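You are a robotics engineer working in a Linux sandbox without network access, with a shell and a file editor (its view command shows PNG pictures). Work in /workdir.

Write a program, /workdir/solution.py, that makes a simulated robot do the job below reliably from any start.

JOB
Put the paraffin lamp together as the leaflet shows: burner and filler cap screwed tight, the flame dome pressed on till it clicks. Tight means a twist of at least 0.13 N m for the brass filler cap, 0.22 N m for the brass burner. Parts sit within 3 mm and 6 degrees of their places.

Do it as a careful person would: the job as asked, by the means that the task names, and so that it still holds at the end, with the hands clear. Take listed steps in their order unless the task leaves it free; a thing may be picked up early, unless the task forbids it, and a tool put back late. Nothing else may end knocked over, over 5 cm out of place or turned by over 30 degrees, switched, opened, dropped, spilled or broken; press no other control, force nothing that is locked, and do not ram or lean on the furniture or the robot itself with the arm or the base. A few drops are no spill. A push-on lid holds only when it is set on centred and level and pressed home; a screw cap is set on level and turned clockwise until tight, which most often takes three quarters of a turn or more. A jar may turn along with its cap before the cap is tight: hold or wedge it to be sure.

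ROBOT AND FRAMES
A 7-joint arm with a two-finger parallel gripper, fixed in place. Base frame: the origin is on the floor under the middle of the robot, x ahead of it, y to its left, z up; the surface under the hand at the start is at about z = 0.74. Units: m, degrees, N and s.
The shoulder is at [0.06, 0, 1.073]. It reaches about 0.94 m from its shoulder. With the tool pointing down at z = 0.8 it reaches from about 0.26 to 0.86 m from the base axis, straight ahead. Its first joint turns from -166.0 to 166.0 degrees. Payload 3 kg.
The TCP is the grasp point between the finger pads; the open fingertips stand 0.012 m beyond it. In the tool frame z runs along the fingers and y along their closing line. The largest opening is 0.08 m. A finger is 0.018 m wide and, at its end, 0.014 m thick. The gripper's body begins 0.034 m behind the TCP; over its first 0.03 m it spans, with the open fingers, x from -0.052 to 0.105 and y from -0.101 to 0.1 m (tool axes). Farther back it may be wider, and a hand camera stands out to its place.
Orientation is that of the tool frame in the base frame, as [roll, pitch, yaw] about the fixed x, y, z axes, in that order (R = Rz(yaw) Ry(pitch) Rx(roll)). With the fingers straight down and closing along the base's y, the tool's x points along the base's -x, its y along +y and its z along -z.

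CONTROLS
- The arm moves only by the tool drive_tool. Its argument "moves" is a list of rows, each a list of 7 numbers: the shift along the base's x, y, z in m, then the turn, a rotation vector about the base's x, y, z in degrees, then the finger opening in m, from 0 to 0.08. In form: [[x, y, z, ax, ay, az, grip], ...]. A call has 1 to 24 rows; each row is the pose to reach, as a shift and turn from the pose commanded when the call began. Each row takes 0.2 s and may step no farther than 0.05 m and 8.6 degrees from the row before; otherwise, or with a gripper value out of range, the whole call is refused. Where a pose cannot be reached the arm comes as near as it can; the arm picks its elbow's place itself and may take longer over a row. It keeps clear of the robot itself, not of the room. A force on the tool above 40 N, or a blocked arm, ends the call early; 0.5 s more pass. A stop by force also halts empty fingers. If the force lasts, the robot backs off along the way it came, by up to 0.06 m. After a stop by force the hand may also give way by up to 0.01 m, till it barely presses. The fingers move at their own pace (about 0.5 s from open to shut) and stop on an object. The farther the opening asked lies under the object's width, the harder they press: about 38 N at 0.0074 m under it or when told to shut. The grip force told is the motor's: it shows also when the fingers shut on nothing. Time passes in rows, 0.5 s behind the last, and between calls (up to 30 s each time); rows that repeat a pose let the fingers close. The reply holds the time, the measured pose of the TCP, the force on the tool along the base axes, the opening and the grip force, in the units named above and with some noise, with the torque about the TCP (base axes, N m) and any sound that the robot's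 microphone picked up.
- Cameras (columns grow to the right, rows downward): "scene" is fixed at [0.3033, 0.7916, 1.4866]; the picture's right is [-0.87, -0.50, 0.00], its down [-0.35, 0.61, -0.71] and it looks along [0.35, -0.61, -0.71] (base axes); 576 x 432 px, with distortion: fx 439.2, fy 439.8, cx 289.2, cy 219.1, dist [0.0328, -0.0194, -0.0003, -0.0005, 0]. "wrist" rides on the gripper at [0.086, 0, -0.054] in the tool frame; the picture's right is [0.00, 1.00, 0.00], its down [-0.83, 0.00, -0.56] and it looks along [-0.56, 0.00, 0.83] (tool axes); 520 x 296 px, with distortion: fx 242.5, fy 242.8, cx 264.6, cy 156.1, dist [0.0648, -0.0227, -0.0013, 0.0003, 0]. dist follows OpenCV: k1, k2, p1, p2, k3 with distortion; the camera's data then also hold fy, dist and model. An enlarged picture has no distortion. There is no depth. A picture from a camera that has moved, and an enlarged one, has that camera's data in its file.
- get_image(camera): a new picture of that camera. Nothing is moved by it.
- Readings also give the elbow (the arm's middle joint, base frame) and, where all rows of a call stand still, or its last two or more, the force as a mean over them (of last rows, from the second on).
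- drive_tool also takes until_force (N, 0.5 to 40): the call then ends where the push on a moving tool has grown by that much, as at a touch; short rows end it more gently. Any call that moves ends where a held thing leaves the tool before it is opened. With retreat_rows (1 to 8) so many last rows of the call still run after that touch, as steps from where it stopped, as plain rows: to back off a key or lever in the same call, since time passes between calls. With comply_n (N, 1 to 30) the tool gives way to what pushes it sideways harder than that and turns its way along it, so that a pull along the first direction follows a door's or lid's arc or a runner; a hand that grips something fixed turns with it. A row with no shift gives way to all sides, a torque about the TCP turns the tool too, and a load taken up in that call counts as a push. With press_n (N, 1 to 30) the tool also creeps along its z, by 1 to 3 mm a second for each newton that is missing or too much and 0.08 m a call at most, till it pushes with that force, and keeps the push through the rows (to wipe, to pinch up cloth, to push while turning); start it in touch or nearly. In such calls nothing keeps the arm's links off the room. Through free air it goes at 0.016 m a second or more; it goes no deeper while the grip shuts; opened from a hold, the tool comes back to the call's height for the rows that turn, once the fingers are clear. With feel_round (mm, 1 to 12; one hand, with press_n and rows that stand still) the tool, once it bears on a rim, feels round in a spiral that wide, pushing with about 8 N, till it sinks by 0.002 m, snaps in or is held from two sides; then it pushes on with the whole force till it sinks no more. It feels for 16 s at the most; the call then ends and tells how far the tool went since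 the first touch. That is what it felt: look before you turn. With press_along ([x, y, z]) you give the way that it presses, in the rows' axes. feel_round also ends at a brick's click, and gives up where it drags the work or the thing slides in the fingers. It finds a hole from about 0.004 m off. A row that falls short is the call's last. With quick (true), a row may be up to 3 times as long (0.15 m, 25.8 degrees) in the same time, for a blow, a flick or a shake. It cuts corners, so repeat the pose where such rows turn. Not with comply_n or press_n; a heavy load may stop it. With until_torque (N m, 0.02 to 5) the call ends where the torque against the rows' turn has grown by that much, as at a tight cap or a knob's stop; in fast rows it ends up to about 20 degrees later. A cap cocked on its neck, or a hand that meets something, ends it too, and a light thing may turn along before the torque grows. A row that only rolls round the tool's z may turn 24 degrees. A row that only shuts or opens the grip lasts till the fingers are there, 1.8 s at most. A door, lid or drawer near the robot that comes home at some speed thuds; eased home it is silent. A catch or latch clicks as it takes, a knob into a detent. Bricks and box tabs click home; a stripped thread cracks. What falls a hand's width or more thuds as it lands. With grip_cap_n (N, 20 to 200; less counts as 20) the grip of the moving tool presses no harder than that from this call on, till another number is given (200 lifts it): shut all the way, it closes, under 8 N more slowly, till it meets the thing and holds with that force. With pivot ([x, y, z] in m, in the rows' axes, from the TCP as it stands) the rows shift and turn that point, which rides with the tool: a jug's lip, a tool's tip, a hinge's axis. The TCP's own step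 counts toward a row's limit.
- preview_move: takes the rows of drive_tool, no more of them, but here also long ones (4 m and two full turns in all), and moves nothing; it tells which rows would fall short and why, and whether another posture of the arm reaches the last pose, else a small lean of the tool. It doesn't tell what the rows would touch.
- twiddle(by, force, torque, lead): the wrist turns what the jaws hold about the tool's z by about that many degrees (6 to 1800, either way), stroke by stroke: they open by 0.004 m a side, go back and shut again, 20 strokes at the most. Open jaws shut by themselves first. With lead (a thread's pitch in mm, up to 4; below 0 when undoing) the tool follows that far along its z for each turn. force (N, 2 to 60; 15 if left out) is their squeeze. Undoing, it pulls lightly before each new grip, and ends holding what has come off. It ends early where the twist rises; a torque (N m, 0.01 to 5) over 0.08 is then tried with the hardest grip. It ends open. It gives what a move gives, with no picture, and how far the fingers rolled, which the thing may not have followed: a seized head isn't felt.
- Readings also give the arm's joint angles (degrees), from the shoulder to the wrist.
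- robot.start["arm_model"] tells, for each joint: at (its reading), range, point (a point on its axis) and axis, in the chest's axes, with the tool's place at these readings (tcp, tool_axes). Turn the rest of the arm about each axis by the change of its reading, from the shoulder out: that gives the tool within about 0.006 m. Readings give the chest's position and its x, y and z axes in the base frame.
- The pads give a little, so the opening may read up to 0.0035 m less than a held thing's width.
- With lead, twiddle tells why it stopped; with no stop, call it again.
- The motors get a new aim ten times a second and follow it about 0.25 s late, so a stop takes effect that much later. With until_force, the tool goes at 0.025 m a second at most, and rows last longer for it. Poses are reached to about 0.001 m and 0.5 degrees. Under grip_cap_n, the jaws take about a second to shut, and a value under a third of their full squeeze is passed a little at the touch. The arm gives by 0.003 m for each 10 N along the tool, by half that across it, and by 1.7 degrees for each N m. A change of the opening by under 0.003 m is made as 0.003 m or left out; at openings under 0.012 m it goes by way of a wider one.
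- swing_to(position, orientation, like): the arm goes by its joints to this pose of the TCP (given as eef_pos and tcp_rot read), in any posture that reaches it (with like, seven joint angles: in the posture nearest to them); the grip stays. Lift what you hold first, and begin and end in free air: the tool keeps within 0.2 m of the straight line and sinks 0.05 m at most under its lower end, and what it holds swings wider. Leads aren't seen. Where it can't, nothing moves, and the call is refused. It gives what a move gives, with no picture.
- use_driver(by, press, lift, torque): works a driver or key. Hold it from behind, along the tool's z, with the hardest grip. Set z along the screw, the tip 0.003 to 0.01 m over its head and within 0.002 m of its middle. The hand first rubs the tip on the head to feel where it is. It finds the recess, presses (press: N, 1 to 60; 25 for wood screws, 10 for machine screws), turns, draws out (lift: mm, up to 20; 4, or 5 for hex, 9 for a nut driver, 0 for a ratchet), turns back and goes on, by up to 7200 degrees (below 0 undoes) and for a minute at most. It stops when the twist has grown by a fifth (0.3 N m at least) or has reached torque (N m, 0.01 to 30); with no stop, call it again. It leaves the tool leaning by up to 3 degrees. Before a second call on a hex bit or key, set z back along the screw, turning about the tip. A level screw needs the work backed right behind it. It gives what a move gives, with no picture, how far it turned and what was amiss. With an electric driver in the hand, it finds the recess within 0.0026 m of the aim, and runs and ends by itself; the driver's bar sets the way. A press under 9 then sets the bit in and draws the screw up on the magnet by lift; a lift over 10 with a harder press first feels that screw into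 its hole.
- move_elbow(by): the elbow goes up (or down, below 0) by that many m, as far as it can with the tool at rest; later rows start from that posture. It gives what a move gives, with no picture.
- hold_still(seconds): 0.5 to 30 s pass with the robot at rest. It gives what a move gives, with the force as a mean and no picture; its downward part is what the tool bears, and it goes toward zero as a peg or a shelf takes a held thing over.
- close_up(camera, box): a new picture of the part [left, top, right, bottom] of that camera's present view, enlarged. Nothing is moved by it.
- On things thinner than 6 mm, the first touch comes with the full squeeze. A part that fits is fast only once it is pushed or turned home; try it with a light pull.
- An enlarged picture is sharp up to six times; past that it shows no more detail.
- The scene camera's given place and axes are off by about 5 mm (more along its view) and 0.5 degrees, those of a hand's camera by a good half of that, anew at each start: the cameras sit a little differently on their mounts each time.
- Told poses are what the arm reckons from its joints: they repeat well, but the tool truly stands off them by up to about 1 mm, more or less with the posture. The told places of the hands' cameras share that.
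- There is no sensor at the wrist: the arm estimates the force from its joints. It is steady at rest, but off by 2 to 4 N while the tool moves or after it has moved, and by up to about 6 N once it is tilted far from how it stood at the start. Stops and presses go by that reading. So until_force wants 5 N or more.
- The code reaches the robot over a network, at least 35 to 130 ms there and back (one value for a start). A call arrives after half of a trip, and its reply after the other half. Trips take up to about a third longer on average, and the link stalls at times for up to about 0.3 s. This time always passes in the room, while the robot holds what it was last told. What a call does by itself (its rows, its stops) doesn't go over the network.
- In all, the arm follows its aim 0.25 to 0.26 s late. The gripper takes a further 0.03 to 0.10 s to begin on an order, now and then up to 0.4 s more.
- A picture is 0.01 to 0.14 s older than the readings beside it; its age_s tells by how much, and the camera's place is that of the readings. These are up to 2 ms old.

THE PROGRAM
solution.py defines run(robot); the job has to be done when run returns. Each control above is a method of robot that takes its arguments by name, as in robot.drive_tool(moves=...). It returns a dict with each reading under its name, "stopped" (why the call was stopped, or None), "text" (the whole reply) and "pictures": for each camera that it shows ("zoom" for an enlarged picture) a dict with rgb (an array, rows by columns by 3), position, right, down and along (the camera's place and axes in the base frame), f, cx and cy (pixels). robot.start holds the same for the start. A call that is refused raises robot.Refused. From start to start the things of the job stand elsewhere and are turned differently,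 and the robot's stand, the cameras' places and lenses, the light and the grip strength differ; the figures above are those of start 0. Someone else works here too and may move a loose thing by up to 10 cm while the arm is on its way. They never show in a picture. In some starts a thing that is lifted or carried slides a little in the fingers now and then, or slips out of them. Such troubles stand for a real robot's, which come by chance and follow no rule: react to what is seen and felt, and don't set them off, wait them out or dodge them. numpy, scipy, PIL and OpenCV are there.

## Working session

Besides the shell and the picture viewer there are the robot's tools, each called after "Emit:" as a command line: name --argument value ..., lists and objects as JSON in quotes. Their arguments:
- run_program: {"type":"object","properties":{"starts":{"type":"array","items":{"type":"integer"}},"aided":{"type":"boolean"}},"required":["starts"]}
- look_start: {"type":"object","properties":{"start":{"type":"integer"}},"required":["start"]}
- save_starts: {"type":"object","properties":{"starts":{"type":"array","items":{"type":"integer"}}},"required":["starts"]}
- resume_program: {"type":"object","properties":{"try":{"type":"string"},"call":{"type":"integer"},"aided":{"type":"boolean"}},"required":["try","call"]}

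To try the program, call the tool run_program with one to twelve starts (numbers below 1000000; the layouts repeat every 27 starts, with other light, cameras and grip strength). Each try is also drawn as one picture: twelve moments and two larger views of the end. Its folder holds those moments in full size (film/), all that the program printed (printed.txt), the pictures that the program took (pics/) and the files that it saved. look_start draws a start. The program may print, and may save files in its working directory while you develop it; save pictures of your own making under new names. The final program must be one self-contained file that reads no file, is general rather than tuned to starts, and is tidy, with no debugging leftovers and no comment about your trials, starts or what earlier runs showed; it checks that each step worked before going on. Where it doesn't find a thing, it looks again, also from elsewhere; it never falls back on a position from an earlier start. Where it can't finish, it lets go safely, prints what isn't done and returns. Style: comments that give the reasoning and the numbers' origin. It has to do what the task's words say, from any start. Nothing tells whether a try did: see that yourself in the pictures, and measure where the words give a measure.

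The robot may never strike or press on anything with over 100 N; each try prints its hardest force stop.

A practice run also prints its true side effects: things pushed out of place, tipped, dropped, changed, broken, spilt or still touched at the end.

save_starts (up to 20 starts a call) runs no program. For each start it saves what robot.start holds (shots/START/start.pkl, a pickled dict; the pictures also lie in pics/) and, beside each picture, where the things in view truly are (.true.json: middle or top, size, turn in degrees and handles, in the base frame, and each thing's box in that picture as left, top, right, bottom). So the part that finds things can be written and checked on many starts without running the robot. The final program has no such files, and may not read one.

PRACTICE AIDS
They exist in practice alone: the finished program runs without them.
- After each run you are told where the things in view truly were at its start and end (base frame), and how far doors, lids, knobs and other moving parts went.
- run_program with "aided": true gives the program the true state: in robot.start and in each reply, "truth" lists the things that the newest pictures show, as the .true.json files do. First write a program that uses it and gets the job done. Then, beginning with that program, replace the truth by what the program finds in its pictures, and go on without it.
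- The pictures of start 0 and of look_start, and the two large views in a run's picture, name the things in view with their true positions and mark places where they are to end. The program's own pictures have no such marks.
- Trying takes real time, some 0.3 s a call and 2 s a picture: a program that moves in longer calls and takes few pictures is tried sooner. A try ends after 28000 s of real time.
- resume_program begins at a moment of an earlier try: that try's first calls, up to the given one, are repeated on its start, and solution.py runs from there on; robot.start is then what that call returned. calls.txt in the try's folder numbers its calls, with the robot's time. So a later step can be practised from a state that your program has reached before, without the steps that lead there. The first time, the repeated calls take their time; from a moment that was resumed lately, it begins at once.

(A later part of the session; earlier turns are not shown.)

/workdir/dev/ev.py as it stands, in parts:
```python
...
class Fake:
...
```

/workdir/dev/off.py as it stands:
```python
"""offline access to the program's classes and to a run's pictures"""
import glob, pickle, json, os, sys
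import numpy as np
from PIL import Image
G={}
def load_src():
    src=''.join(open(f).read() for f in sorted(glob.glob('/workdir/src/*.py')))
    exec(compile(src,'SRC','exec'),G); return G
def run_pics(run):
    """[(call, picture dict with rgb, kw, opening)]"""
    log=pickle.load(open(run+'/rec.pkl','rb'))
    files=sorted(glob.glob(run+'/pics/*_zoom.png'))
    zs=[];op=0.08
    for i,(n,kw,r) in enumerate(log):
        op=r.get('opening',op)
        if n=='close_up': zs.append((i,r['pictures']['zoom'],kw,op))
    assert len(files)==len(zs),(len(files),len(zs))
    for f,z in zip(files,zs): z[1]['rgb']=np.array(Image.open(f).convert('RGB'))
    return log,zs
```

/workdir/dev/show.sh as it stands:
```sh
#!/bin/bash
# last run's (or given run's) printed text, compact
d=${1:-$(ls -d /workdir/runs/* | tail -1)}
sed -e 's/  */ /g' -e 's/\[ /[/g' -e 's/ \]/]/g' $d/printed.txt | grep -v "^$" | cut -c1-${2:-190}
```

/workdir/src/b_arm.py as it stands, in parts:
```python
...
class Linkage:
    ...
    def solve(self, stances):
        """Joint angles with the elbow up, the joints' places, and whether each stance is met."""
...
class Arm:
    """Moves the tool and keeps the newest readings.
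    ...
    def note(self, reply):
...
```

```bash
cd /workdir; dev/show.sh runs/030_start14 260 | grep -v " find " | head -14 | cut -c1-260; grep -l "out of reach" runs/*/printed.txt; python - <<'E'
import pickle,numpy as np
s=pickle.load(open('shots/14/start.pkl','rb'))
print(s['text'][:900]); print(s['arm_model']['range'])
import json,glob
for f in sorted(glob.glob('runs/030_start14/pics/0[3-8]*_zoom.json')):
    j=json.load(open(f)); print(f[-13:], np.round(j['position'],3), np.round(j['along'],2), np.round(j['right'],2))
E
```

```text
#33/0 filler [407.2 80.7 820.] [146.7 10.]
 #55 drive_tool t=63.0 p=[0.4722, 0.0928, 0.8891] F=[-0.7, -0.3, -0.5] o=0.0799 g=0.0 | out of reach, approached as far as the arm can: row 10 (row 10: joint 5, 6 at its end (1 is at the shoulder); short by 0.004 m and 3.0 degrees)
 #61 drive_tool t=65.3 p=[0.471, 0.0917, 0.8866] F=[-0.1, 0.5, 0.1] o=0.0799 g=0.0 | out of reach, approached as far as the arm can: row 2 (row 2: joint 5, 6 at its end (1 is at the shoulder); short by 0.003 m and 4.0 degrees)
 #67 drive_tool t=67.6 p=[0.4698, 0.0919, 0.8857] F=[-0.3, -0.4, -0.9] o=0.0799 g=0.0 | out of reach, approached as far as the arm can: row 2 (row 2: joint 5, 6 at its end (1 is at the shoulder); short by 0.002 m and 4.0 degrees)
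#72/0 calibrated 0.95 [1.1 -3.8 -0.9] [3.4 -3. -2.4] [460.4 82.4 739.1] [460.3 82.5 819.2] [408. 74.8 819.4] T[460,83] y-172 t0 z740
 #73 drive_tool t=75.8 p=[0.4686, 0.0917, 0.8904] F=[-0.3, 1.1, -0.7] o=0.0799 g=0.0 | out of reach, approached as far as the arm can: row 1 (row 1: joint 5, 6 at its end (1 is at the shoulder); short by 0.008 m and 0.0 degrees)
 #77 drive_tool t=77.8 p=[0.4686, 0.092, 0.8963] F=[-0.7, -1.6, -1.9] o=0.0799 g=0.1 | out of reach, approached as far as the arm can: row 1 (row 1: joint 5, 6 at its end (1 is at the shoulder); short by 0.008 m and 0.0 degrees)
 #78 drive_tool t=79.4 p=[0.4905, 0.0468, 0.8935] F=[-0.4, -0.1, -2.0] o=0.0799 g=0.1 | out of reach, approached as far as the arm can: row 5 (row 5: joint 6, 7 at its end (1 is at the shoulder); short by 0.007 m and 3.0 degrees)
#81/4 study filler cap 0.86 [580.2 -82.2 740.] moved [0.9 0.8 -1.1] tilt 0.7 T[581,-82] y129 t0 z740
#81/4 grasp filler cap [580.2 -82.2 755. 21. 0. 0.]
 #82 drive_tool t=81.7 p=[0.4904, 0.0472, 0.8972] F=[-1.7, 0.8, -1.6] o=0.0799 g=0.1 | out of reach, approached as far as the arm can: row 1 (row 1: joint 6, 7 at its end (1 is at the shoulder); short by 0.008 m and 0.0 degrees)
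#85/5 measure filler cap [580.3 -82.1 739.9] moved [-0.1 0.1 0.] share 0.84 T[581,-82] y129 t0 z740
 #86 drive_tool t=84.4 p=[0.5147, 0.0104, 0.8611] F=[-1.2, -1.5, -0.5] o=0.0386 g=0.1 | out of reach, approached as far as the arm can: row 6 (row 6: joint 6, 7 at its end (1 is at the shoulder); short by 0.014 m and 2.0 degrees)
 #87 drive_tool t=86.8 p=[0.5275, -0.0105, 0.8362] F=[-0.8, -0.4, -0.7] o=0.0386 g=0.0 | out of reach, approached as far as the arm can: row 9 (row 9: joint 6, 7 at its end (1 is at the shoulder); short by 0.005 m and 1.0 degrees)
runs/016_start0/printed.txt
runs/030_start14/printed.txt
time: 0.0
eef_pos: [0.5241, 0.014, 1.0643]
tcp_rot: [179.9, 0.0, 179.8]
force: [0.0, 0.0, 0.0]
moment: [0.0, 0.0, 0.0]
opening: 0.0799
gripper_force: 0.2
joint angles: [1.3, -13.7, 0.4, 134.9, 0.2, 58.8, 1.8]
elbow: [0.0649, 0.001, 1.4001]
chest position: [-0.0, 0.0, 1.0729]
chest axes: [[1.0, 0.0, 0.0], [0.0, 1.0, 0.0], [0.0, 0.0, 1.0]]
[[-164.0, 164.0], [-99.0, 99.0], [-164.0, 164.0], [6.0, 174.0], [-164.0, 164.0], [-33.0, 179.0], [-209.0, 119.0]]
030_zoom.json [0.38 0.2  1.23] [ 0.32  0.2  -0.93] [-0.53  0.85  0.  ]
031_zoom.json [0.38 0.2  1.23] [ 0.32  0.2  -0.93] [-0.53  0.85  0.  ]
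032_zoom.json [0.38 0.2  1.23] [ 0.32  0.2  -0.93] [-0.53  0.85  0.  ]
033_zoom.json [0.38 0.2  1.23] [ 0.32  0.2  -0.93] [-0.53  0.85  0.  ]
034_zoom.json [0.38 0.2  1.23] [ 0.32  0.2  -0.93] [-0.53  0.85  0.  ]
035_zoom.json [ 0.092 -0.089  2.227] [ 0.37  0.07 -0.93] [ 0.19 -0.98  0.  ]
039_zoom.json [0.403 0.064 1.069] [ 0.23  0.1  -0.97] [-0.39  0.92  0.  ]
040_zoom.json [0.403 0.064 1.069] [ 0.23  0.1  -0.97] [-0.39  0.92  0.  ]
041_zoom.json [0.403 0.065 1.069] [ 0.23  0.1  -0.97] [-0.39  0.92  0.  ]
043_zoom.json [0.392 0.156 0.944] [ 0.12 -0.55 -0.83] [ 0.98  0.22 -0.  ]
044_zoom.json [0.392 0.156 0.944] [ 0.12 -0.55 -0.83] [ 0.98  0.22 -0.  ]
045_zoom.json [0.392 0.156 0.944] [ 0.12 -0.55 -0.83] [ 0.98  0.22 -0.  ]
046_zoom.json [0.392 0.156 0.944] [ 0.12 -0.55 -0.83] [ 0.98  0.22 -0.  ]
049_zoom.json [0.436 0.198 0.919] [ 0.12 -0.55 -0.83] [ 0.98  0.22 -0.  ]
050_zoom.json [0.436 0.198 0.919] [ 0.12 -0.55 -0.83] [ 0.98  0.22 -0.  ]
051_zoom.json [0.436 0.198 0.919] [ 0.12 -0.55 -0.83] [ 0.98  0.22 -0.  ]
052_zoom.json [0.436 0.198 0.919] [ 0.12 -0.55 -0.83] [ 0.98  0.22 -0.  ]
056_zoom.json [0.334 0.037 0.892] [ 0.83  0.34 -0.44] [-0.38  0.92  0.  ]
057_zoom.json [0.334 0.037 0.893] [ 0.83  0.34 -0.44] [-0.38  0.92 -0.  ]
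058_zoom.json [0.334 0.037 0.893] [ 0.83  0.34 -0.44] [-0.38  0.92 -0.  ]
059_zoom.json [0.334 0.037 0.893] [ 0.83  0.34 -0.44] [-0.38  0.92 -0.  ]
062_zoom.json [0.435 0.004 0.922] [ 0.29  0.67 -0.68] [-0.92  0.38 -0.01]
063_zoom.json [0.435 0.004 0.922] [ 0.29  0.67 -0.68] [-0.92  0.38 -0.01]
064_zoom.json [0.435 0.004 0.922] [ 0.29  0.67 -0.68] [-0.92  0.38 -0.01]
065_zoom.json [0.435 0.004 0.922] [ 0.29  0.67 -0.68] [-0.92  0.38 -0.01]
069_zoom.json [0.438 0.002 0.92 ] [ 0.27  0.68 -0.69] [-0.94  0.35 -0.02]
070_zoom.json [0.438 0.002 0.92 ] [ 0.27  0.68 -0.69] [-0.94  0.35 -0.02]
071_zoom.json [0.438 0.002 0.92 ] [ 0.27  0.68 -0.69] [-0.94  0.35 -0.02]
072_zoom.json [0.438 0.002 0.92 ] [ 0.27  0.68 -0.69] [-0.94  0.35 -0.02]
075_zoom.json [0.44  0.001 0.919] [ 0.24  0.68 -0.69] [-0.95  0.31 -0.02]
076_zoom.json [0.44  0.001 0.919] [ 0.24  0.68 -0.69] [-0.95  0.31 -0.02]
077_zoom.json [0.44  0.001 0.919] [ 0.24  0.68 -0.69] [-0.95  0.31 -0.02]
078_zoom.json [0.44  0.001 0.919] [ 0.24  0.68 -0.69] [-0.95  0.31 -0.02]
082_zoom.json [0.438 0.001 0.924] [ 0.25  0.69 -0.69] [-0.95  0.31 -0.03]
083_zoom.json [0.438 0.001 0.924] [ 0.25  0.68 -0.69] [-0.95  0.31 -0.03]
087_zoom.json [ 0.421 -0.018  0.928] [ 0.53  0.5  -0.69] [-0.68  0.73  0.01]
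088_zoom.json [ 0.421 -0.018  0.928] [ 0.53  0.5  -0.69] [-0.68  0.73  0.01]
```

```bash
cd /workdir; grep "out of reach" runs/016_start0/printed.txt | cut -c1-250 | head -3; cat > /tmp/j.py <<'E'
import sys; sys.path.insert(0,'/workdir/dev')
from ev import *
for run in sorted(glob.glob('runs/02[3579]_*')):
    try: log=pickle.load(open(run+'/rec.pkl','rb'))
    except Exception as e: continue
    st=log[0][2]; arm=Arm(Fake(st))
    J=[];S=[]
    for n,kw,r in log:
        if 'joint angles' in r:
            arm.note(r); J.append(arm.joints); S.append(arm.stance)
    J=np.array(J);S=np.array(S); P=arm.linkage.solve(S)[0]
    k=J[:,5].argmin()
    print(run[5:],'min j6',J[k,5],'planned',P[k,5].round(1),'j5',J[k,4],'| max|j5| %.0f'%np.abs(J[:,4]).max(),'planned min j6 %.0f'%P[:,5].min(),'max dev',np.abs(P-J).max(0).round(0),'j7',J[:,6].min(),J[:,6].max())
E
python /tmp/j.py; cat dev/dry.py
```

```text
      #136 move_elbow t=154.8 p=[0.7438, 0.1549, 0.8676] F=[1.2, 1.2, -2.0] M=[-0.04, 0.06, -0.29] o=0.0794 g=0.0 | out of reach, approached as far as the arm can: row 1
023_start1 min j6 14.7 planned 14.7 j5 -11.2 | max|j5| 34 planned min j6 15 max dev [54.  8. 47.  2. 34.  5. 23.] j7 -159.8 88.7
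023_start2 min j6 5.5 planned 4.2 j5 -32.9 | max|j5| 45 planned min j6 4 max dev [41.  9. 43.  2. 53.  7. 39.] j7 -198.5 94.0
023_start3 min j6 6.9 planned 6.4 j5 -28.4 | max|j5| 56 planned min j6 6 max dev [57. 11. 57.  2. 36.  7. 21.] j7 -196.4 98.4
023_start4 min j6 12.1 planned 13.4 j5 8.6 | max|j5| 65 planned min j6 13 max dev [39.  7. 37.  1. 35.  6. 16.] j7 -193.4 104.0
025_start1 min j6 7.6 planned 7.6 j5 6.4 | max|j5| 41 planned min j6 8 max dev [36.  8. 41.  2. 31.  7. 19.] j7 -186.4 101.0
027_start12 min j6 5.9 planned 7.0 j5 -8.6 | max|j5| 50 planned min j6 7 max dev [46.  9. 46.  3. 55.  7. 37.] j7 -197.2 102.5
027_start5 min j6 3.0 planned 2.3 j5 -40.9 | max|j5| 48 planned min j6 2 max dev [167. 130. 163.   3.  48.  12.  32.] j7 -201.6 105.9
027_start6 min j6 14.0 planned 14.3 j5 -5.5 | max|j5| 53 planned min j6 14 max dev [36.  9. 40.  2. 36.  7. 22.] j7 -194.9 98.8
027_start7 min j6 11.2 planned 10.9 j5 10.6 | max|j5| 40 planned min j6 11 max dev [33.  7. 39.  2. 30.  9. 19.] j7 -193.2 97.2
029_start11 min j6 -31.3 planned 15.5 j5 23.4 | max|j5| 98 planned min j6 1 max dev [ 51.  25.  59.  16. 161.  47. 144.] j7 -176.0 86.8
029_start8 min j6 -15.4 planned 3.4 j5 42.0 | max|j5| 58 planned min j6 -1 max dev [71. 25. 60. 12. 64. 27. 51.] j7 -189.2 97.7
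029_start9 min j6 9.2 planned 13.9 j5 -16.7 | max|j5| 42 planned min j6 13 max dev [51.  9. 47.  3. 37.  6. 27.] j7 -159.1 91.1
"""dry run of the planning on the true layouts, with a perfect arm and no pictures"""
import sys,time; sys.path.insert(0,'/workdir/dev')
from ev import *
from sv import NAMES
import types
G['dbg']=lambda *a: None; G['checkpoint']=lambda *a: None
def truth(n):
    d=glob.glob('/workdir/runs/01[89]_start%d'%n)[0]
    return pickle.load(open(d+'/survey.pkl','rb'))[1]
def make(n,T=None,st=None):
    st=st or pickle.load(open('/workdir/shots/%d/start.pkl'%n,'rb')); T=T or truth(n)
    j=Job(Fake(st)); kit,arm=j.kit,j.arm
    for k,name in NAMES.items():
        if name not in T: print('no truth',name); continue
        t=T[name]; p=getattr(kit,k); c=np.array(t['centre'])
        if k=='board': p.pose=Pose(np.r_[c[:2],.744],turn(UP*t['yaw']))
        elif k=='leaflet': continue
        else: p.pose=Pose(np.r_[c[:2],t['foot_top_z'][0]])
    ty=np.radians(T[NAMES['tank']]['yaw'])
    kit.neck.pose=Pose(kit.tank.pose.p+UP*.08); kit.filler.pose=Pose(kit.neck.pose.p+.053*np.array([np.cos(ty),np.sin(ty),0]))
    j.log=[]
    def send(stances,**o):
        S=np.array(stances); met=arm.linkage.solve(S)[2]
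        if not met.all(): j.log.append('UNMET %s'%mm(S[~met][0]))
        arm.aim=arm.stance=S[-1]; arm.tool=tool_pose(S[-1]); arm.reply={'stopped':None,'force':0,'gripper_force':0}
        arm.opening=max(arm.grip,arm.held.width if arm.held else 0)
        if arm.held: arm.held.pose=arm.tool*arm.in_hand
        j.rows+=len(S)
        return arm.reply
    j.rows=0
    arm.send=send; arm.lift_elbow=lambda:None; arm.twist=lambda:0
    feel=arm.feel
    def feel2(stance,pace=1.2*MM,force=6):
        if pace==0.7*MM: feel(raised(stance,2.7*MM),pace,force); return False
        return feel(stance,pace,force)
    arm.feel=feel2
    j.eyes.zoom=lambda *a,**k: types.SimpleNamespace(tool=arm.tool)
    def measure(part,within,steady=False):
        if within==MM: j.log.append('hid %.0f'%(100*j.planner.hidden(arm.aim[None],j.eyes.mount.p,part.marks,part)[0])+' gap %.0f'%(1000*j.planner.rate(raised(arm.aim,.004)[None],arm.grip,part)[0][0])+' yaw %.0f lean %.0f'%(arm.aim[3]-arm.linkage.polar(arm.aim)[0],arm.aim[5]))
        return j.eyes.zoom()
    j.measure=measure; j.check_held=lambda:False; j.fit_held=lambda v,g,*a,**k:(g,1)
    j.finder.study=lambda p,v:True; j.finder.judge=lambda p,pose,*a:(1,pose)
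    stroke=j.stroke
    j.stroke=lambda *a,**k:(stroke(*a,**k),1)[1]
    click=j.click
    def click2(p): arm.heard.append('snap'); click(p); p.pose=Pose(kit.seat_of(p))
    j.click=click2
    sweep=j.planner.sweep
    def sweep2(*a):
        r=sweep(*a); j.log.append('sweep %.0f'%(r[0]-r[1])); return r
    j.planner.sweep=sweep2
    route=j.planner.route
    def route2(goal):
        p=route(goal); g=j.planner.rate(p[:-1],max(arm.grip,arm.opening))[0].min()
        if g<0.012: j.log.append('route gap %.0f'%(g*1000))
        return p
    j.planner.route=route2
    return j
if __name__=='__main__':
  for n in map(int,sys.argv[1:]):
    t0=time.time(); j=make(n); j.rise(j.bearing); out=[]
    for part in j.kit.order:
        j.log=[]
        try:
            for _ in range(5):
                if j.fit_part(part): break
            else: j.log.append('NOT DONE')
        except Trouble as t:
            j.log.append('TROUBLE %s'%t); j.arm.held=None; part.pose,part.on_lamp=Pose(j.kit.seat_of(part)),True; j.arm.aim=raised(j.arm.aim,.1)
        out.append('%s: %s'%(part.name.split()[-1] if 'washer' not in part.name else part.name.split()[0],', '.join(j.log)))
    print('L%d rows %d cpu %.0f |'%(n,j.rows,time.time()-t0),' | '.join(out),flush=True)
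```

```bash
cd /workdir; ls; ls dev; wc -l src/*.py dev/*.py; cat src/a_shapes.py
```

```text
dev
pics
runs
shots
solution.py
src
start0
ba.pkl
ba.py
ba2.py
brief.sh
build.sh
chaos.py
ck.pkl
collect.py
drops.txt
dry.py
e1.py
e2.py
e3.py
e4.py
ed.py
ev.py
exp.py
f1.py
f2.py
f3.py
f4.py
f5.py
f6.py
f7.py
geo.py
hooks.py
lib0.py
m1.png
m2.png
mkck.py
mont.py
off.py
pano
prof.py
prof2.py
resume.txt
show.sh
src_v1
survey_solution.py
sv.py
t_cal.py
tq.py
v1.py
x_head.py
   339 src/a_shapes.py
   219 src/b_arm.py
   298 src/c_vision.py
   160 src/d_find.py
   114 src/e_plan.py
   512 src/f_job.py
    78 dev/ba.py
    50 dev/ba2.py
    18 dev/chaos.py
    51 dev/collect.py
    71 dev/dry.py
    17 dev/e1.py
    14 dev/e2.py
    15 dev/e3.py
    16 dev/e4.py
     7 dev/ed.py
    29 dev/ev.py
    19 dev/exp.py
    27 dev/f1.py
    46 dev/f2.py
     7 dev/f3.py
    14 dev/f4.py
    17 dev/f5.py
    17 dev/f6.py
    20 dev/f7.py
    74 dev/geo.py
   117 dev/hooks.py
    42 dev/lib0.py
     9 dev/mkck.py
    15 dev/mont.py
    19 dev/off.py
    22 dev/prof.py
    35 dev/prof2.py
   839 dev/survey_solution.py
    59 dev/sv.py
    15 dev/t_cal.py
     7 dev/tq.py
     5 dev/v1.py
     6 dev/x_head.py
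  3439 total
"""Puts the paraffin lamp together in the leaflet's order.

All parts are solids of revolution. They are found and measured by laying their outlines over the
edges in the pictures. Each one is measured on the table, again in the fingers and again on the
lamp, because the fits leave only about 0.7 mm of play and things may be moved or may slide.

Units are m, degrees and N, unless a number is marked as mm.
"""
import itertools

import cv2
import numpy as np
from scipy.spatial.transform import Rotation

MM = 0.001
TABLE = 0.74
UP = np.array([0.0, 0.0, 1.0])


class Trouble(Exception):
    """A step did not work; the text says what was seen or felt."""


def turn(vector):
    """The matrix (or matrices) of a rotation vector in degrees."""
    return Rotation.from_rotvec(np.array(vector, float), degrees=True).as_matrix()


def unit(v):
    return v / np.maximum(np.linalg.norm(v, axis=-1, keepdims=True), 1e-12)


def swing(a, b):
    """The shortest rotation vector, in degrees, that takes the unit vector a to b."""
    axis = np.cross(a, b)
    size = np.linalg.norm(axis)
    if size < 1e-9:
        axis = np.cross(a, np.eye(3)[np.argmin(np.abs(a))])
    return unit(axis) * np.degrees(np.arctan2(size, a @ b))


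def grid(*axes):
    """Every combination of the values given for each column."""
    return np.stack(np.meshgrid(*axes, indexing="ij"), -1).reshape(-1, len(axes)).astype(float)


def span(half, step):
    """Values from -half to half, with 0 among them."""
    count = int(round(half / step))
    return np.arange(-count, count + 1) * step


class Pose:
    """A frame. A part's frame has its origin in the middle of its foot and z up its axis."""

    def __init__(self, p, R=np.eye(3)):
        self.p, self.R = np.array(p, float), R

    def __mul__(self, other):
        return Pose(self.out(other.p), self.R @ other.R)

    def out(self, points):
        return points @ self.R.T + self.p

    def into(self, points):
        return (points - self.p) @ self.R

    def inverse(self):
        return Pose(-self.p @ self.R, self.R.T)

    def moved(self, change, about):
        """Shifted by change[:3] and turned by change[3:], in the axes of the frame `about`."""
        return about * Pose(change[:3], turn(change[3:])) * about.inverse() * self

    @property
    def axis(self):
        return self.R[:, 2]

    @property
    def tilt(self):
        return np.degrees(np.arccos(np.clip(self.R[2, 2], -1, 1)))


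# ---------------------------------------------------------------------------------------------
# The parts

SOFT = False  # marks a corner of a profile that shows no edge of its own


class Shape:
    """A solid of revolution, from the (radius, height) corners of its cross-section in mm."""

    def __init__(self, *loops, glass=False):
        self.glass = glass
        corners = [np.array([c[:2] for c in loop]) * MM for loop in loops]
        self.start = np.vstack(corners)
        self.end = np.vstack([np.roll(c, -1, 0) for c in corners])
        self.circles = [np.array(c) * MM for loop in loops for c in loop if len(c) == 2 and c[0]]
        self.radius, self.height = self.start.max(0)
        self.middle = UP * self.height / 2
        self.reach = np.hypot(self.radius, self.height / 2)
        self.skin = np.vstack([self.ring(r, z, 24)[0] for r, z in self.start])
        self.faces = np.vstack([self.ring(r, z, 16)[0] for r, z in (self.start + self.end) / 2])
        self.dense = np.vstack([self.ring(r, z, 24)[0] for a, b in zip(self.start, self.end)
                                for r, z in np.linspace(a, b, int(np.hypot(*(b - a)) / MM * 2) + 2)])

    @staticmethod
    def ring(r, z, count):
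        angle = np.arange(count) * 2 * np.pi / count
        c, s = np.cos(angle), np.sin(angle)
        return np.c_[r * c, r * s, np.full(count, z)], np.c_[-s, c, 0 * c]

    def outline(self, eye):
        """Points and tangents of the edges and side contours that show from eye (own frame)."""
        pieces = [self.ring(r, z, int(32 + r / MM)) for r, z in self.circles]
        bearing, distance = np.arctan2(eye[1], eye[0]), np.hypot(eye[0], eye[1]) + 1e-9
        spacing = max(1.5 * MM, self.reach / 25)
        for (r0, z0), (r1, z1) in zip(self.start, self.end):
            if z1 <= z0:
                continue
            # A line of sight grazes a cone where it lies in the cone's tangent plane.
            graze = (r0 + (r1 - r0) / (z1 - z0) * (eye[2] - z0)) / distance
            count = int(np.hypot(r1 - r0, z1 - z0) / spacing)
            if abs(graze) > 0.95 or not count:
                continue
            for angle in bearing + np.array([-1, 1]) * np.arccos(graze):
                out = np.array([np.cos(angle), np.sin(angle), 0])
                a, b = out * r0 + UP * z0, out * r1 + UP * z1
                share = (np.arange(count)[:, None] + 0.5) / count
                pieces.append((a + share * (b - a), np.tile(unit(b - a), (count, 1))))
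        points, tangents = (np.vstack(piece) for piece in zip(*pieces))
        shown = ~self.hides(points + np.c_[unit(points[:, :2]), 0 * points[:, 2]] * 2e-5, eye)
        return points[shown], tangents[shown]

    def hides(self, points, eye):
        """Whether this solid lies between each point and the eye (own frame)."""
        if self.glass:
            return np.zeros(len(points), bool)
        way = unit(eye - points)
        (x, y, z), (dx, dy, dz) = (points + way * 0.3 * MM).T[..., None], way.T[..., None]
        (r0, z0), (r1, z1) = self.start.T, self.end.T
        flat = z0 == z1
        rise = np.where(flat, 1, z1 - z0)
        slope = (r1 - r0) / rise
        r = r0 + slope * (z - z0)
        a = dx * dx + dy * dy - (slope * dz) ** 2
        b = x * dx + y * dy - r * slope * dz
        c = x * x + y * y - r * r
        with np.errstate(all="ignore"):
            t = (z0 - z) / dz
            across = np.hypot(x + t * dx, y + t * dy)
            hit = flat & (t > 0) & ((across - r0) * (across - r1) <= 0)
            for sign in (-1, 1):
                t = (sign * np.sqrt(b * b - a * c) - b) / a
                share = (z + t * dz - z0) / rise
                hit |= ~flat & (t > 0) & (share >= 0) & (share <= 1)
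        return hit.any(1)

    def gaps(self, pose):
        """A function for the distance of points from the thing, taken as solid down to the table."""
        middle = pose.out(self.middle)

        def cells(points):  # a chart in mm: height over the table, distance from the middle
            aside = np.hypot(points[..., 0] - middle[0], points[..., 1] - middle[1])
            return (np.clip((points[..., 2] - TABLE) / MM + 0.5, 0, 499).astype(int),
                    np.clip(aside / MM + 0.5, 0, 299).astype(int))

        tops = np.full(300, -1)
        np.maximum.at(tops, *cells(pose.out(self.dense))[::-1])
        free = (np.arange(500)[:, None] > tops).astype(np.uint8)
        chart = cv2.distanceTransform(free, cv2.DIST_L2, 5) * MM
        return lambda points: chart[cells(points)]


class Slab:
    """A rectangle that is seen by its rim and is solid so many mm under and over its face."""

    def __init__(self, length, width, under, over):
        self.box = np.array([(-length / 2, -width / 2, -under), (length / 2, width / 2, over)]) * MM
        self.skin = np.array([(1, 1, 0), (-1, 1, 0), (-1, -1, 0), (1, -1, 0)]) * self.box[1]
        self.faces = grid(span(0.8, 0.1), span(0.8, 0.1), [1]) * self.box[1] + UP * 0.1 * MM
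        self.middle, self.reach = np.zeros(3), np.linalg.norm(self.box[1])

    def outline(self, eye):
        sides = np.roll(self.skin, -1, 0) - self.skin
        points = self.skin + np.linspace(0.01, 0.99, 40)[:, None, None] * sides
        return points.transpose(1, 0, 2).reshape(-1, 3), np.repeat(unit(sides), 40, 0)

    def hides(self, points, eye):
        return np.zeros(len(points), bool)

    def gaps(self, pose):
        def gap(points):
            points = pose.into(points)
            return np.linalg.norm(points - np.clip(points, *self.box), axis=-1)
        return gap


def washer(inner, outer, height):
    return [(inner, 0), (outer, 0), (outer, height), (inner, height)]


class Part:
    """A thing on the table and what is known of its place.

    tint: its colour against the grey table, as logarithms: red to green, blue to green, lightness.
    seat: height of its foot over the tank's foot on the finished lamp.
    entry: that height where it first meets what it is put over or into.
    proud: how far over its seat it comes to rest before it is screwed or pressed home.
    width, low: what the fingers span, and how far over its foot their tips stay.
    side: how far from its axis it is gripped. squeeze: how far under its width the fingers aim.
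    The lengths are given in mm.
    """

    def __init__(self, name, shape, tint, seat=0, entry=0, proud=0, width=0, low=0, side=0,
                 squeeze=6):
        self.name, self.shape, self.tint = name, shape, np.array(tint)
        self.seat, self.entry, self.proud, self.width, self.low, self.side, self.squeeze = (
            np.array([seat, entry, proud, width, low, side, squeeze]) * MM)
        self.pose = None
        self.on_lamp = False
        self.fell = False  # it may lie any way up
        self.missed = []   # places where a close look did not show it
        self.tried = []    # yaws at which it has been gripped
        self.worked = 0    # how often it has been screwed or pressed on its seat
        self.fast = False  # it was felt to be tight or heard to click

    @property
    def middle(self):
        return self.pose.out(self.shape.middle)

    @property
    def skin(self):
        return self.pose.out(self.shape.skin)

    @property
    def marks(self):
        """A few points around its upper end."""
        skin = self.skin
        return skin[np.argsort(-skin[:, 2], kind="stable")[:48:4]]


BRASS, WOOD, GREY = (0.35, -0.95, -0.8), (0.18, -0.37, 0.05), (0, 0, 0)


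class Kit:
    """The things on the table. Their profiles were measured in enlarged pictures, to 0.2 mm."""

    def __init__(self):
        self.tank = Part("tank", Shape([
            (0, 0), (65.5, 0), (65.5, 4, SOFT), (30, 25, SOFT), (68.6, 46, SOFT), (70.9, 60, SOFT),
            (70, 76, SOFT), (67.9, 80), (0, 80)]), (-0.5, -0.1, -0.5))
        self.neck = Part("burner neck", Shape([
            (6.7, 0, SOFT), (12.97, 0), (12.97, 12.7), (11.8, 14), (7.9, 14), (6.7, 12.75)]),
            BRASS, seat=80)
        self.filler = Part("filler neck", Shape([
            (0, 0), (7.95, 0), (7.95, 12.8), (6.75, 14, SOFT), (5.75, 14), (0, 14)]), BRASS, seat=80)
        self.red = Part("red washer", Shape(washer(8.5, 13.5, 4)), (0.92, -0.1, -0.4),
                        seat=80, entry=94, width=27, low=0.4, squeeze=1)
        self.cap = Part("filler cap", Shape([
            (8.5, 0), (12.5, 0), (12.5, 15.2, SOFT), (11.85, 16), (0, 16), (0, 13), (8.5, 13, SOFT)]),
            (0.25, -0.82, -0.5), seat=84, entry=94, proud=4.5, width=25, low=3)
        self.wick = Part("wick tube", Shape([
            (0, 0), (4.5, 0, SOFT), (5.7, 1.7), (5.7, 28, SOFT), (5.95, 28.2), (5.95, 40.1, SOFT),
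            (10.9, 40.1), (10.9, 43), (5.95, 43), (5.95, 69.9), (4.55, 71.2), (4.45, 74.7), (0, 74.7)]),
            (0.1, -0.25, -0.3), seat=54, entry=94, width=11.9, low=46)
        self.cork = Part("cork washer", Shape(washer(13.6, 21, 4)), WOOD,
                         seat=80, entry=129, width=42, low=0.4, squeeze=3)
        self.burner = Part("burner", Shape([
            (13.5, 0), (21, 0), (21, 20), (14, 20, SOFT), (14, 32.7), (12.8, 34), (6.7, 34),
            (6.7, 16, SOFT), (13.5, 16, SOFT)]), BRASS, seat=84, entry=129, proud=6, width=28, low=22.5)
        self.ring = Part("shade ring", Shape(
            [(58, 0), (68.9, 0), (68.9, 14), (65.6, 14), (65.6, 3.7, SOFT), (58, 3.7)],
            washer(14.6, 27, 3.7)), (0.08, -0.09, -1.45),
            seat=104, entry=129, width=3.3, low=4.7, side=67.25)
        self.holder = Part("chimney holder", Shape([
            (14.7, 0), (28, 0), (28, 16), (25.3, 16), (23.7, 14.4), (23.7, 4, SOFT), (14.7, 4)]),
            BRASS, seat=108, entry=129, width=56, low=1.8)
        self.dome = Part("flame dome", Shape([
            (14, 0), (16.05, 0), (16.05, 15.9), (11, 22), (6.7, 22), (6.7, 14, SOFT),
            (14, 14, SOFT)]), GREY, seat=118, entry=129, proud=1.6, width=32, low=7.5)
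        self.chimney = Part("glass chimney", Shape([
            (20, 0, SOFT), (22.8, 0), (22.2, 15, SOFT), (27.2, 38, SOFT), (25.2, 55, SOFT),
            (19.9, 80, SOFT), (18.95, 140), (16.5, 140)], glass=True), (-0.05, 0, 0.15),
            seat=112, entry=134, width=38.2, low=113, squeeze=3)
        self.shade = Part("shade", Shape([
            (62, 0, SOFT), (64.9, 0), (63.9, 20, SOFT), (58.5, 38, SOFT), (50.7, 58, SOFT),
            (34, 73, SOFT), (28.5, 77.6), (28.5, 98), (25.3, 98), (25.3, 78)]), (-0.05, 0, 0.45),
            seat=108, entry=252, width=57, low=79.5)
        # These three only have to be kept clear of.
        self.block = Part("wick block", Shape([
            (6.5, 0, SOFT), (26, 0), (26, 46), (7.55, 46), (6.5, 45, SOFT)]), WOOD)
        self.board = Part("washer board", Slab(110, 56, 4, 9), WOOD)
        self.leaflet = Part("leaflet", Slab(297, 420, 150, 0), (0, 0, 0.4))

        self.order = [self.red, self.cap, self.wick, self.cork, self.burner, self.ring,
                      self.holder, self.dome, self.chimney, self.shade]
        self.base = {self.red: self.filler, self.cap: self.filler, self.wick: self.neck,
                     self.cork: self.neck, self.burner: self.neck, self.ring: self.burner,
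                     self.holder: self.burner, self.dome: self.burner, self.chimney: self.holder,
                     self.shade: self.ring}
        # Large before small: what has been found cannot be taken for something else.
        self.all = [self.tank, self.neck, self.filler, self.leaflet, self.shade, self.ring,
                    self.chimney, self.block, self.holder, self.cork, self.board, self.burner,
                    self.dome, self.wick, self.cap, self.red]
        self.tank.on_lamp = self.neck.on_lamp = self.filler.on_lamp = True

    def placed(self, but=None):
        """The things whose place is known."""
        return [part for part in self.all if part.pose is not None and part is not but]

    def seat_of(self, part):
        base = self.base[part]
        return base.pose.p + UP * (part.seat - base.seat)

    def off_seat(self, part, pose):
        """How far that pose lies beside and over the part's seat; 1 m if it has none yet."""
        if part not in self.base or not self.base[part].on_lamp or self.base[part].pose is None:
            return 1.0, 1.0
        miss = pose.p - self.seat_of(part)
        return np.hypot(miss[0], miss[1]), miss[2]

    def sits(self, part, pose):
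        """Whether that pose is on the part's seat.

        The fits have under 1 mm of play, so a part that is down and level but stands to one side
        only shows that the lamp has been dragged.
        """
        beside, over = self.off_seat(part, pose)
        if part.worked:  # it is held truer than the pictures show, and would lift the lamp
            return beside < 0.012 and over < part.proud + 5 * MM
        return beside < 6 * MM and pose.tilt < 3.5 and -2 * MM < over < part.proud + 1.5 * MM

    def drag_lamp(self, part):
        """Shifts the lamp to stand under a part that sits on it."""
        shift = (part.pose.p - self.seat_of(part)) * [1, 1, 0]
        for other in self.all:
            if other.on_lamp:
                other.pose = Pose(other.pose.p + shift)
```

```bash
cd /workdir; cat src/b_arm.py
```

```text
# ---------------------------------------------------------------------------------------------
# The arm
#
# A stance is the tool's pose as [x, y, z, yaw, lean about x, lean about y]. The lean is taken in
# the yawed frame, so a held part stays upright while the yaw changes, and the yaw is not wrapped,
# so it tells how far the wrist is wound up.

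DOWN = np.diag([-1.0, 1.0, -1.0])  # the tool's axes with the fingers down and no yaw
TIP = 0.012                        # the fingertips stand this far beyond the TCP
PAD = 0.009                        # half the side of the square pads
PAD_MIDDLE = np.array([0, 0, TIP - PAD])
OPEN = 0.08


def attitude(stance):
    stance = np.asarray(stance)
    lean = np.concatenate([stance[..., 4:6], 0 * stance[..., :1]], -1)
    return turn(stance[..., 3:4] * UP) @ turn(lean) @ DOWN


def tool_pose(stance):
    return Pose(stance[:3], attitude(stance))


def raised(stance, by):
    return stance + np.array([0, 0, by, 0, 0, 0])


def hand_boxes(opening):
    """The hand as boxes (low corner, high corner) in the tool frame; the first four are fingers.

    The sizes are from the robot's data and from side pictures of the hand.
    """
    y = opening / 2 / MM
    fingers = [[(-9, y, -6), (9, y + 14, 12)], [(-10.5, y + 8, -34), (10.5, y + 26, -6)]]
    fingers += [[(a[0], -b[1], a[2]), (b[0], -a[1], b[2])] for a, b in fingers]
    rest = [[(-19, -102, -60), (19, 102, -34)], [(-30, -104, -125), (30, 104, -60)],  # body
            [(-53, -14, -80), (-26, 14, -38)],                                       # side box
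            [(20, -10, -92), (75, 10, -64)], [(72, -22, -80), (108, 22, -42)]]       # camera
    return np.array(fingers + rest) * MM


def box_skin(boxes, spacing=9 * MM):
    """Points on the faces of the boxes."""
    points = []
    for low, high in boxes:
        inside = grid(*[np.linspace(a, b, int((b - a) / spacing) + 2) for a, b in zip(low, high)])
        points.append(inside[(np.isclose(inside, low) | np.isclose(inside, high)).any(1)])
    return np.vstack(points)


class Linkage:
    """The arm's joints, to tell beforehand what it reaches and where its links will be."""

    def __init__(self, start):
        model, chest = start["arm_model"], np.array(start["chest position"])
        self.at = np.array(model["at"])
        self.range = np.array(model["range"])
        self.points = np.array(model["point"]) + chest
        self.axes = unit(np.array(model["axis"]))
        self.tool = Pose(np.array(model["tcp"]) + chest,
                         Rotation.from_matrix(np.array(model["tool_axes"]).T).as_matrix())
        self.shoulder = self.points[0]

    def polar(self, p):
        """Bearing and level distance of points from the shoulder."""
        x, y = p[..., 0] - self.shoulder[0], p[..., 1] - self.shoulder[1]
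        return np.degrees(np.arctan2(y, x)), np.hypot(x, y)

    def place(self, bearing, radius, z):
        angle = np.radians(bearing)
        return np.stack(np.broadcast_arrays(self.shoulder[0] + radius * np.cos(angle),
                                            self.shoulder[1] + radius * np.sin(angle), z), -1)

    def spare(self, angles):
        """How far the joint that is nearest to its end can still turn."""
        return np.minimum(angles - self.range[:, 0], self.range[:, 1] - angles).min(1)

    def forward(self, angles):
        R, shift = np.tile(np.eye(3), (len(angles), 1, 1)), np.zeros((len(angles), 3))
        points, axes = [], []
        for point, axis, change in zip(self.points, self.axes, (angles - self.at).T):
            points.append(R @ point + shift)
            axes.append(R @ axis)
            R = R @ turn(change[:, None] * axis)
            shift = points[-1] - R @ point
        return np.stack(points, 1), np.stack(axes, 1), R @ self.tool.p + shift, R @ self.tool.R

    def solve(self, stances):
        """Joint angles with the elbow up, the joints' places, and whether each stance is met."""
        goal = attitude(stances)
        bearing = self.polar(stances)[0]
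        angles = np.tile([0.0, 25, 0, 105, 0, 50, 0], (len(stances), 1))
        angles[:, 0], angles[:, 6] = bearing, bearing - stances[:, 3]
        ease = np.array([1, 1, 0.2, 1, 1, 1, 1])  # the third joint swings the elbow aside
        for _ in range(30):
            points, axes, p, R = self.forward(angles)
            # A turn is weighed as the shift that it makes at 0.3 m.
            twist = Rotation.from_matrix(goal @ R.transpose(0, 2, 1)).as_rotvec()
            miss = np.c_[stances[:, :3] - p, 0.3 * twist]
            J = np.concatenate([np.cross(axes, p[:, None] - points), 0.3 * axes], 2) * ease[:, None]
            step = J @ np.linalg.solve(J.transpose(0, 2, 1) @ J + 1e-4 * np.eye(6), miss[..., None])
            step = np.degrees(step[..., 0]) * ease
            angles += step / np.maximum(1, np.abs(step).max(1, keepdims=True) / 20)
            angles[:, 3] = np.maximum(angles[:, 3], 33)  # the arm is straight at 27 degrees
        return angles, points, (np.linalg.norm(miss, axis=1) < 0.5 * MM) & (self.spare(angles) > 8)


class Arm:
    """Moves the tool and keeps the newest readings.

    Rows count from the commanded pose, `aim`. The measured pose only hunts around it by about
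    0.4 mm, so the aim is kept by adding up the moves and is merely trimmed by the readings.
    """

    def __init__(self, robot):
        self.robot = robot
        self.linkage = Linkage(robot.start)
        self.grip = OPEN
        self.held = None     # the part in the fingers
        self.in_hand = None  # its pose in the tool frame
        self.heard = []
        self.take_over(robot.start)

    def note(self, reply):
        self.reply = reply
        self.opening, self.joints = reply["opening"], np.array(reply["joint angles"])
        R = Rotation.from_euler("xyz", reply["tcp_rot"], degrees=True).as_matrix()
        self.tool = Pose(reply["eef_pos"], R)
        lean = swing((R @ DOWN)[2], UP)
        level = R @ DOWN @ turn(-lean)
        yaw = np.degrees(np.arctan2(level[1, 0], level[0, 0]))
        wound = self.linkage.polar(self.tool.p)[0] - self.joints[6]
        yaw += 360 * round((wound - yaw) / 360)
        self.stance = np.r_[self.tool.p, yaw, lean[:2]]
        self.heard += [line for line in reply["text"].splitlines() if line.startswith("heard")]
        if self.held:
            self.held.pose = self.tool * self.in_hand
        return reply

    def take_over(self, reply):
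        """Starts the aim anew after a move that the robot steered by itself."""
        self.note(reply)
        self.aim, self.trims = self.stance, 1
        return reply

    def trim(self):
        """Averages the readings into the aim. Only in free air: a touch bends the arm."""
        miss = self.stance - self.aim
        miss[3] = (miss[3] + 180) % 360 - 180
        far = np.linalg.norm(miss[:3]) > 2 * MM or np.abs(miss[3:]).max() > 1.5
        self.trims = 1 if far else min(self.trims + 1, 10)
        self.aim = self.stance - miss * (1 - 1 / self.trims)

    def send(self, stances, **options):
        """One call of drive_tool through the given stances."""
        stances, start = np.array(stances), self.aim
        turns = Rotation.from_matrix(attitude(stances) @ attitude(start).T).as_rotvec(degrees=True)
        rows = np.c_[stances[:, :3] - start[:3], turns, np.full(len(stances), self.grip)]
        reply = self.robot.drive_tool(moves=rows.tolist(), **options)
        if self.held and "left the tool" in str(reply["stopped"]):
            self.take_over(reply)
            part, self.held = self.held, None
            part.fell = True
            raise Trouble(f"the {part.name} slipped out of the fingers")
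        if reply["stopped"]:
            return self.take_over(reply)
        self.aim = stances[-1]
        return self.note(reply)

    def press(self, force, stances):
        """Goes through the stances while pushing down with that force."""
        if not self.send(stances, press_n=force, press_along=[0, 0, -1])["stopped"]:
            # The robot has crept down by itself, and the arm is bent by 0.3 mm for each newton.
            self.aim = np.r_[self.aim[:2], self.stance[2] - 0.3 * MM * force, self.aim[3:]]

    def feel_round(self, force):
        """Lets the robot search for the hole under the held part, in a spiral of 3 mm."""
        self.take_over(self.send([self.aim] * 4, press_n=force, press_along=[0, 0, -1], feel_round=3))

    def rolls(self, yaw, step=20):
        """Stances that only roll the upright tool to that yaw."""
        count = int(abs(yaw - self.aim[3]) / step) + 1
        return np.linspace(self.aim, np.r_[self.aim[:3], yaw, self.aim[4:]], count + 1)[1:]

    def follow(self, path, pace=0.04, **options):
        """Goes along the path, easing in and out; pace is the longest row. Tells if it got there."""
        path = np.vstack([self.aim, path])
        steps = np.diff(path, axis=0)
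        rows = np.maximum(np.linalg.norm(steps[:, :3], axis=1) / pace,
                          (abs(steps[:, 3]) + np.linalg.norm(steps[:, 4:], axis=1)) / 7.5)
        marks = np.r_[0, np.cumsum(rows + 1e-9)]
        count = int(marks[-1]) + 3
        speed = np.minimum(np.minimum(np.arange(count), np.arange(count)[::-1]) + 1, 3)
        reached = np.cumsum(speed) / speed.sum() * marks[-1]
        stances = np.stack([np.interp(reached, marks, column) for column in path.T], 1)
        for piece in np.array_split(stances, -(-count // 21)):  # under half a turn to a call
            if self.send(piece, **options)["stopped"]:
                return False
        return True

    def go(self, stance, pace=0.04, **options):
        return self.follow([stance], pace, **options)

    def feel(self, stance, pace=1.2 * MM, force=6):
        """Goes on slowly and stops at a touch; under 5 N the force estimate itself would stop it."""
        return self.go(stance, pace, until_force=force)

    def fingers(self, opening):
        self.grip = float(np.clip(opening, 0, OPEN))
        self.send([self.aim] * 2)

    def lift_elbow(self):
        """The elbow wanders aside as the tool turns; the plans count on it being up."""
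        planned = self.linkage.solve(self.stance[None])[1][0, 3]
        if np.linalg.norm(planned - self.reply["elbow"]) > 0.08:
            self.take_over(self.robot.move_elbow(by=0.3))
```

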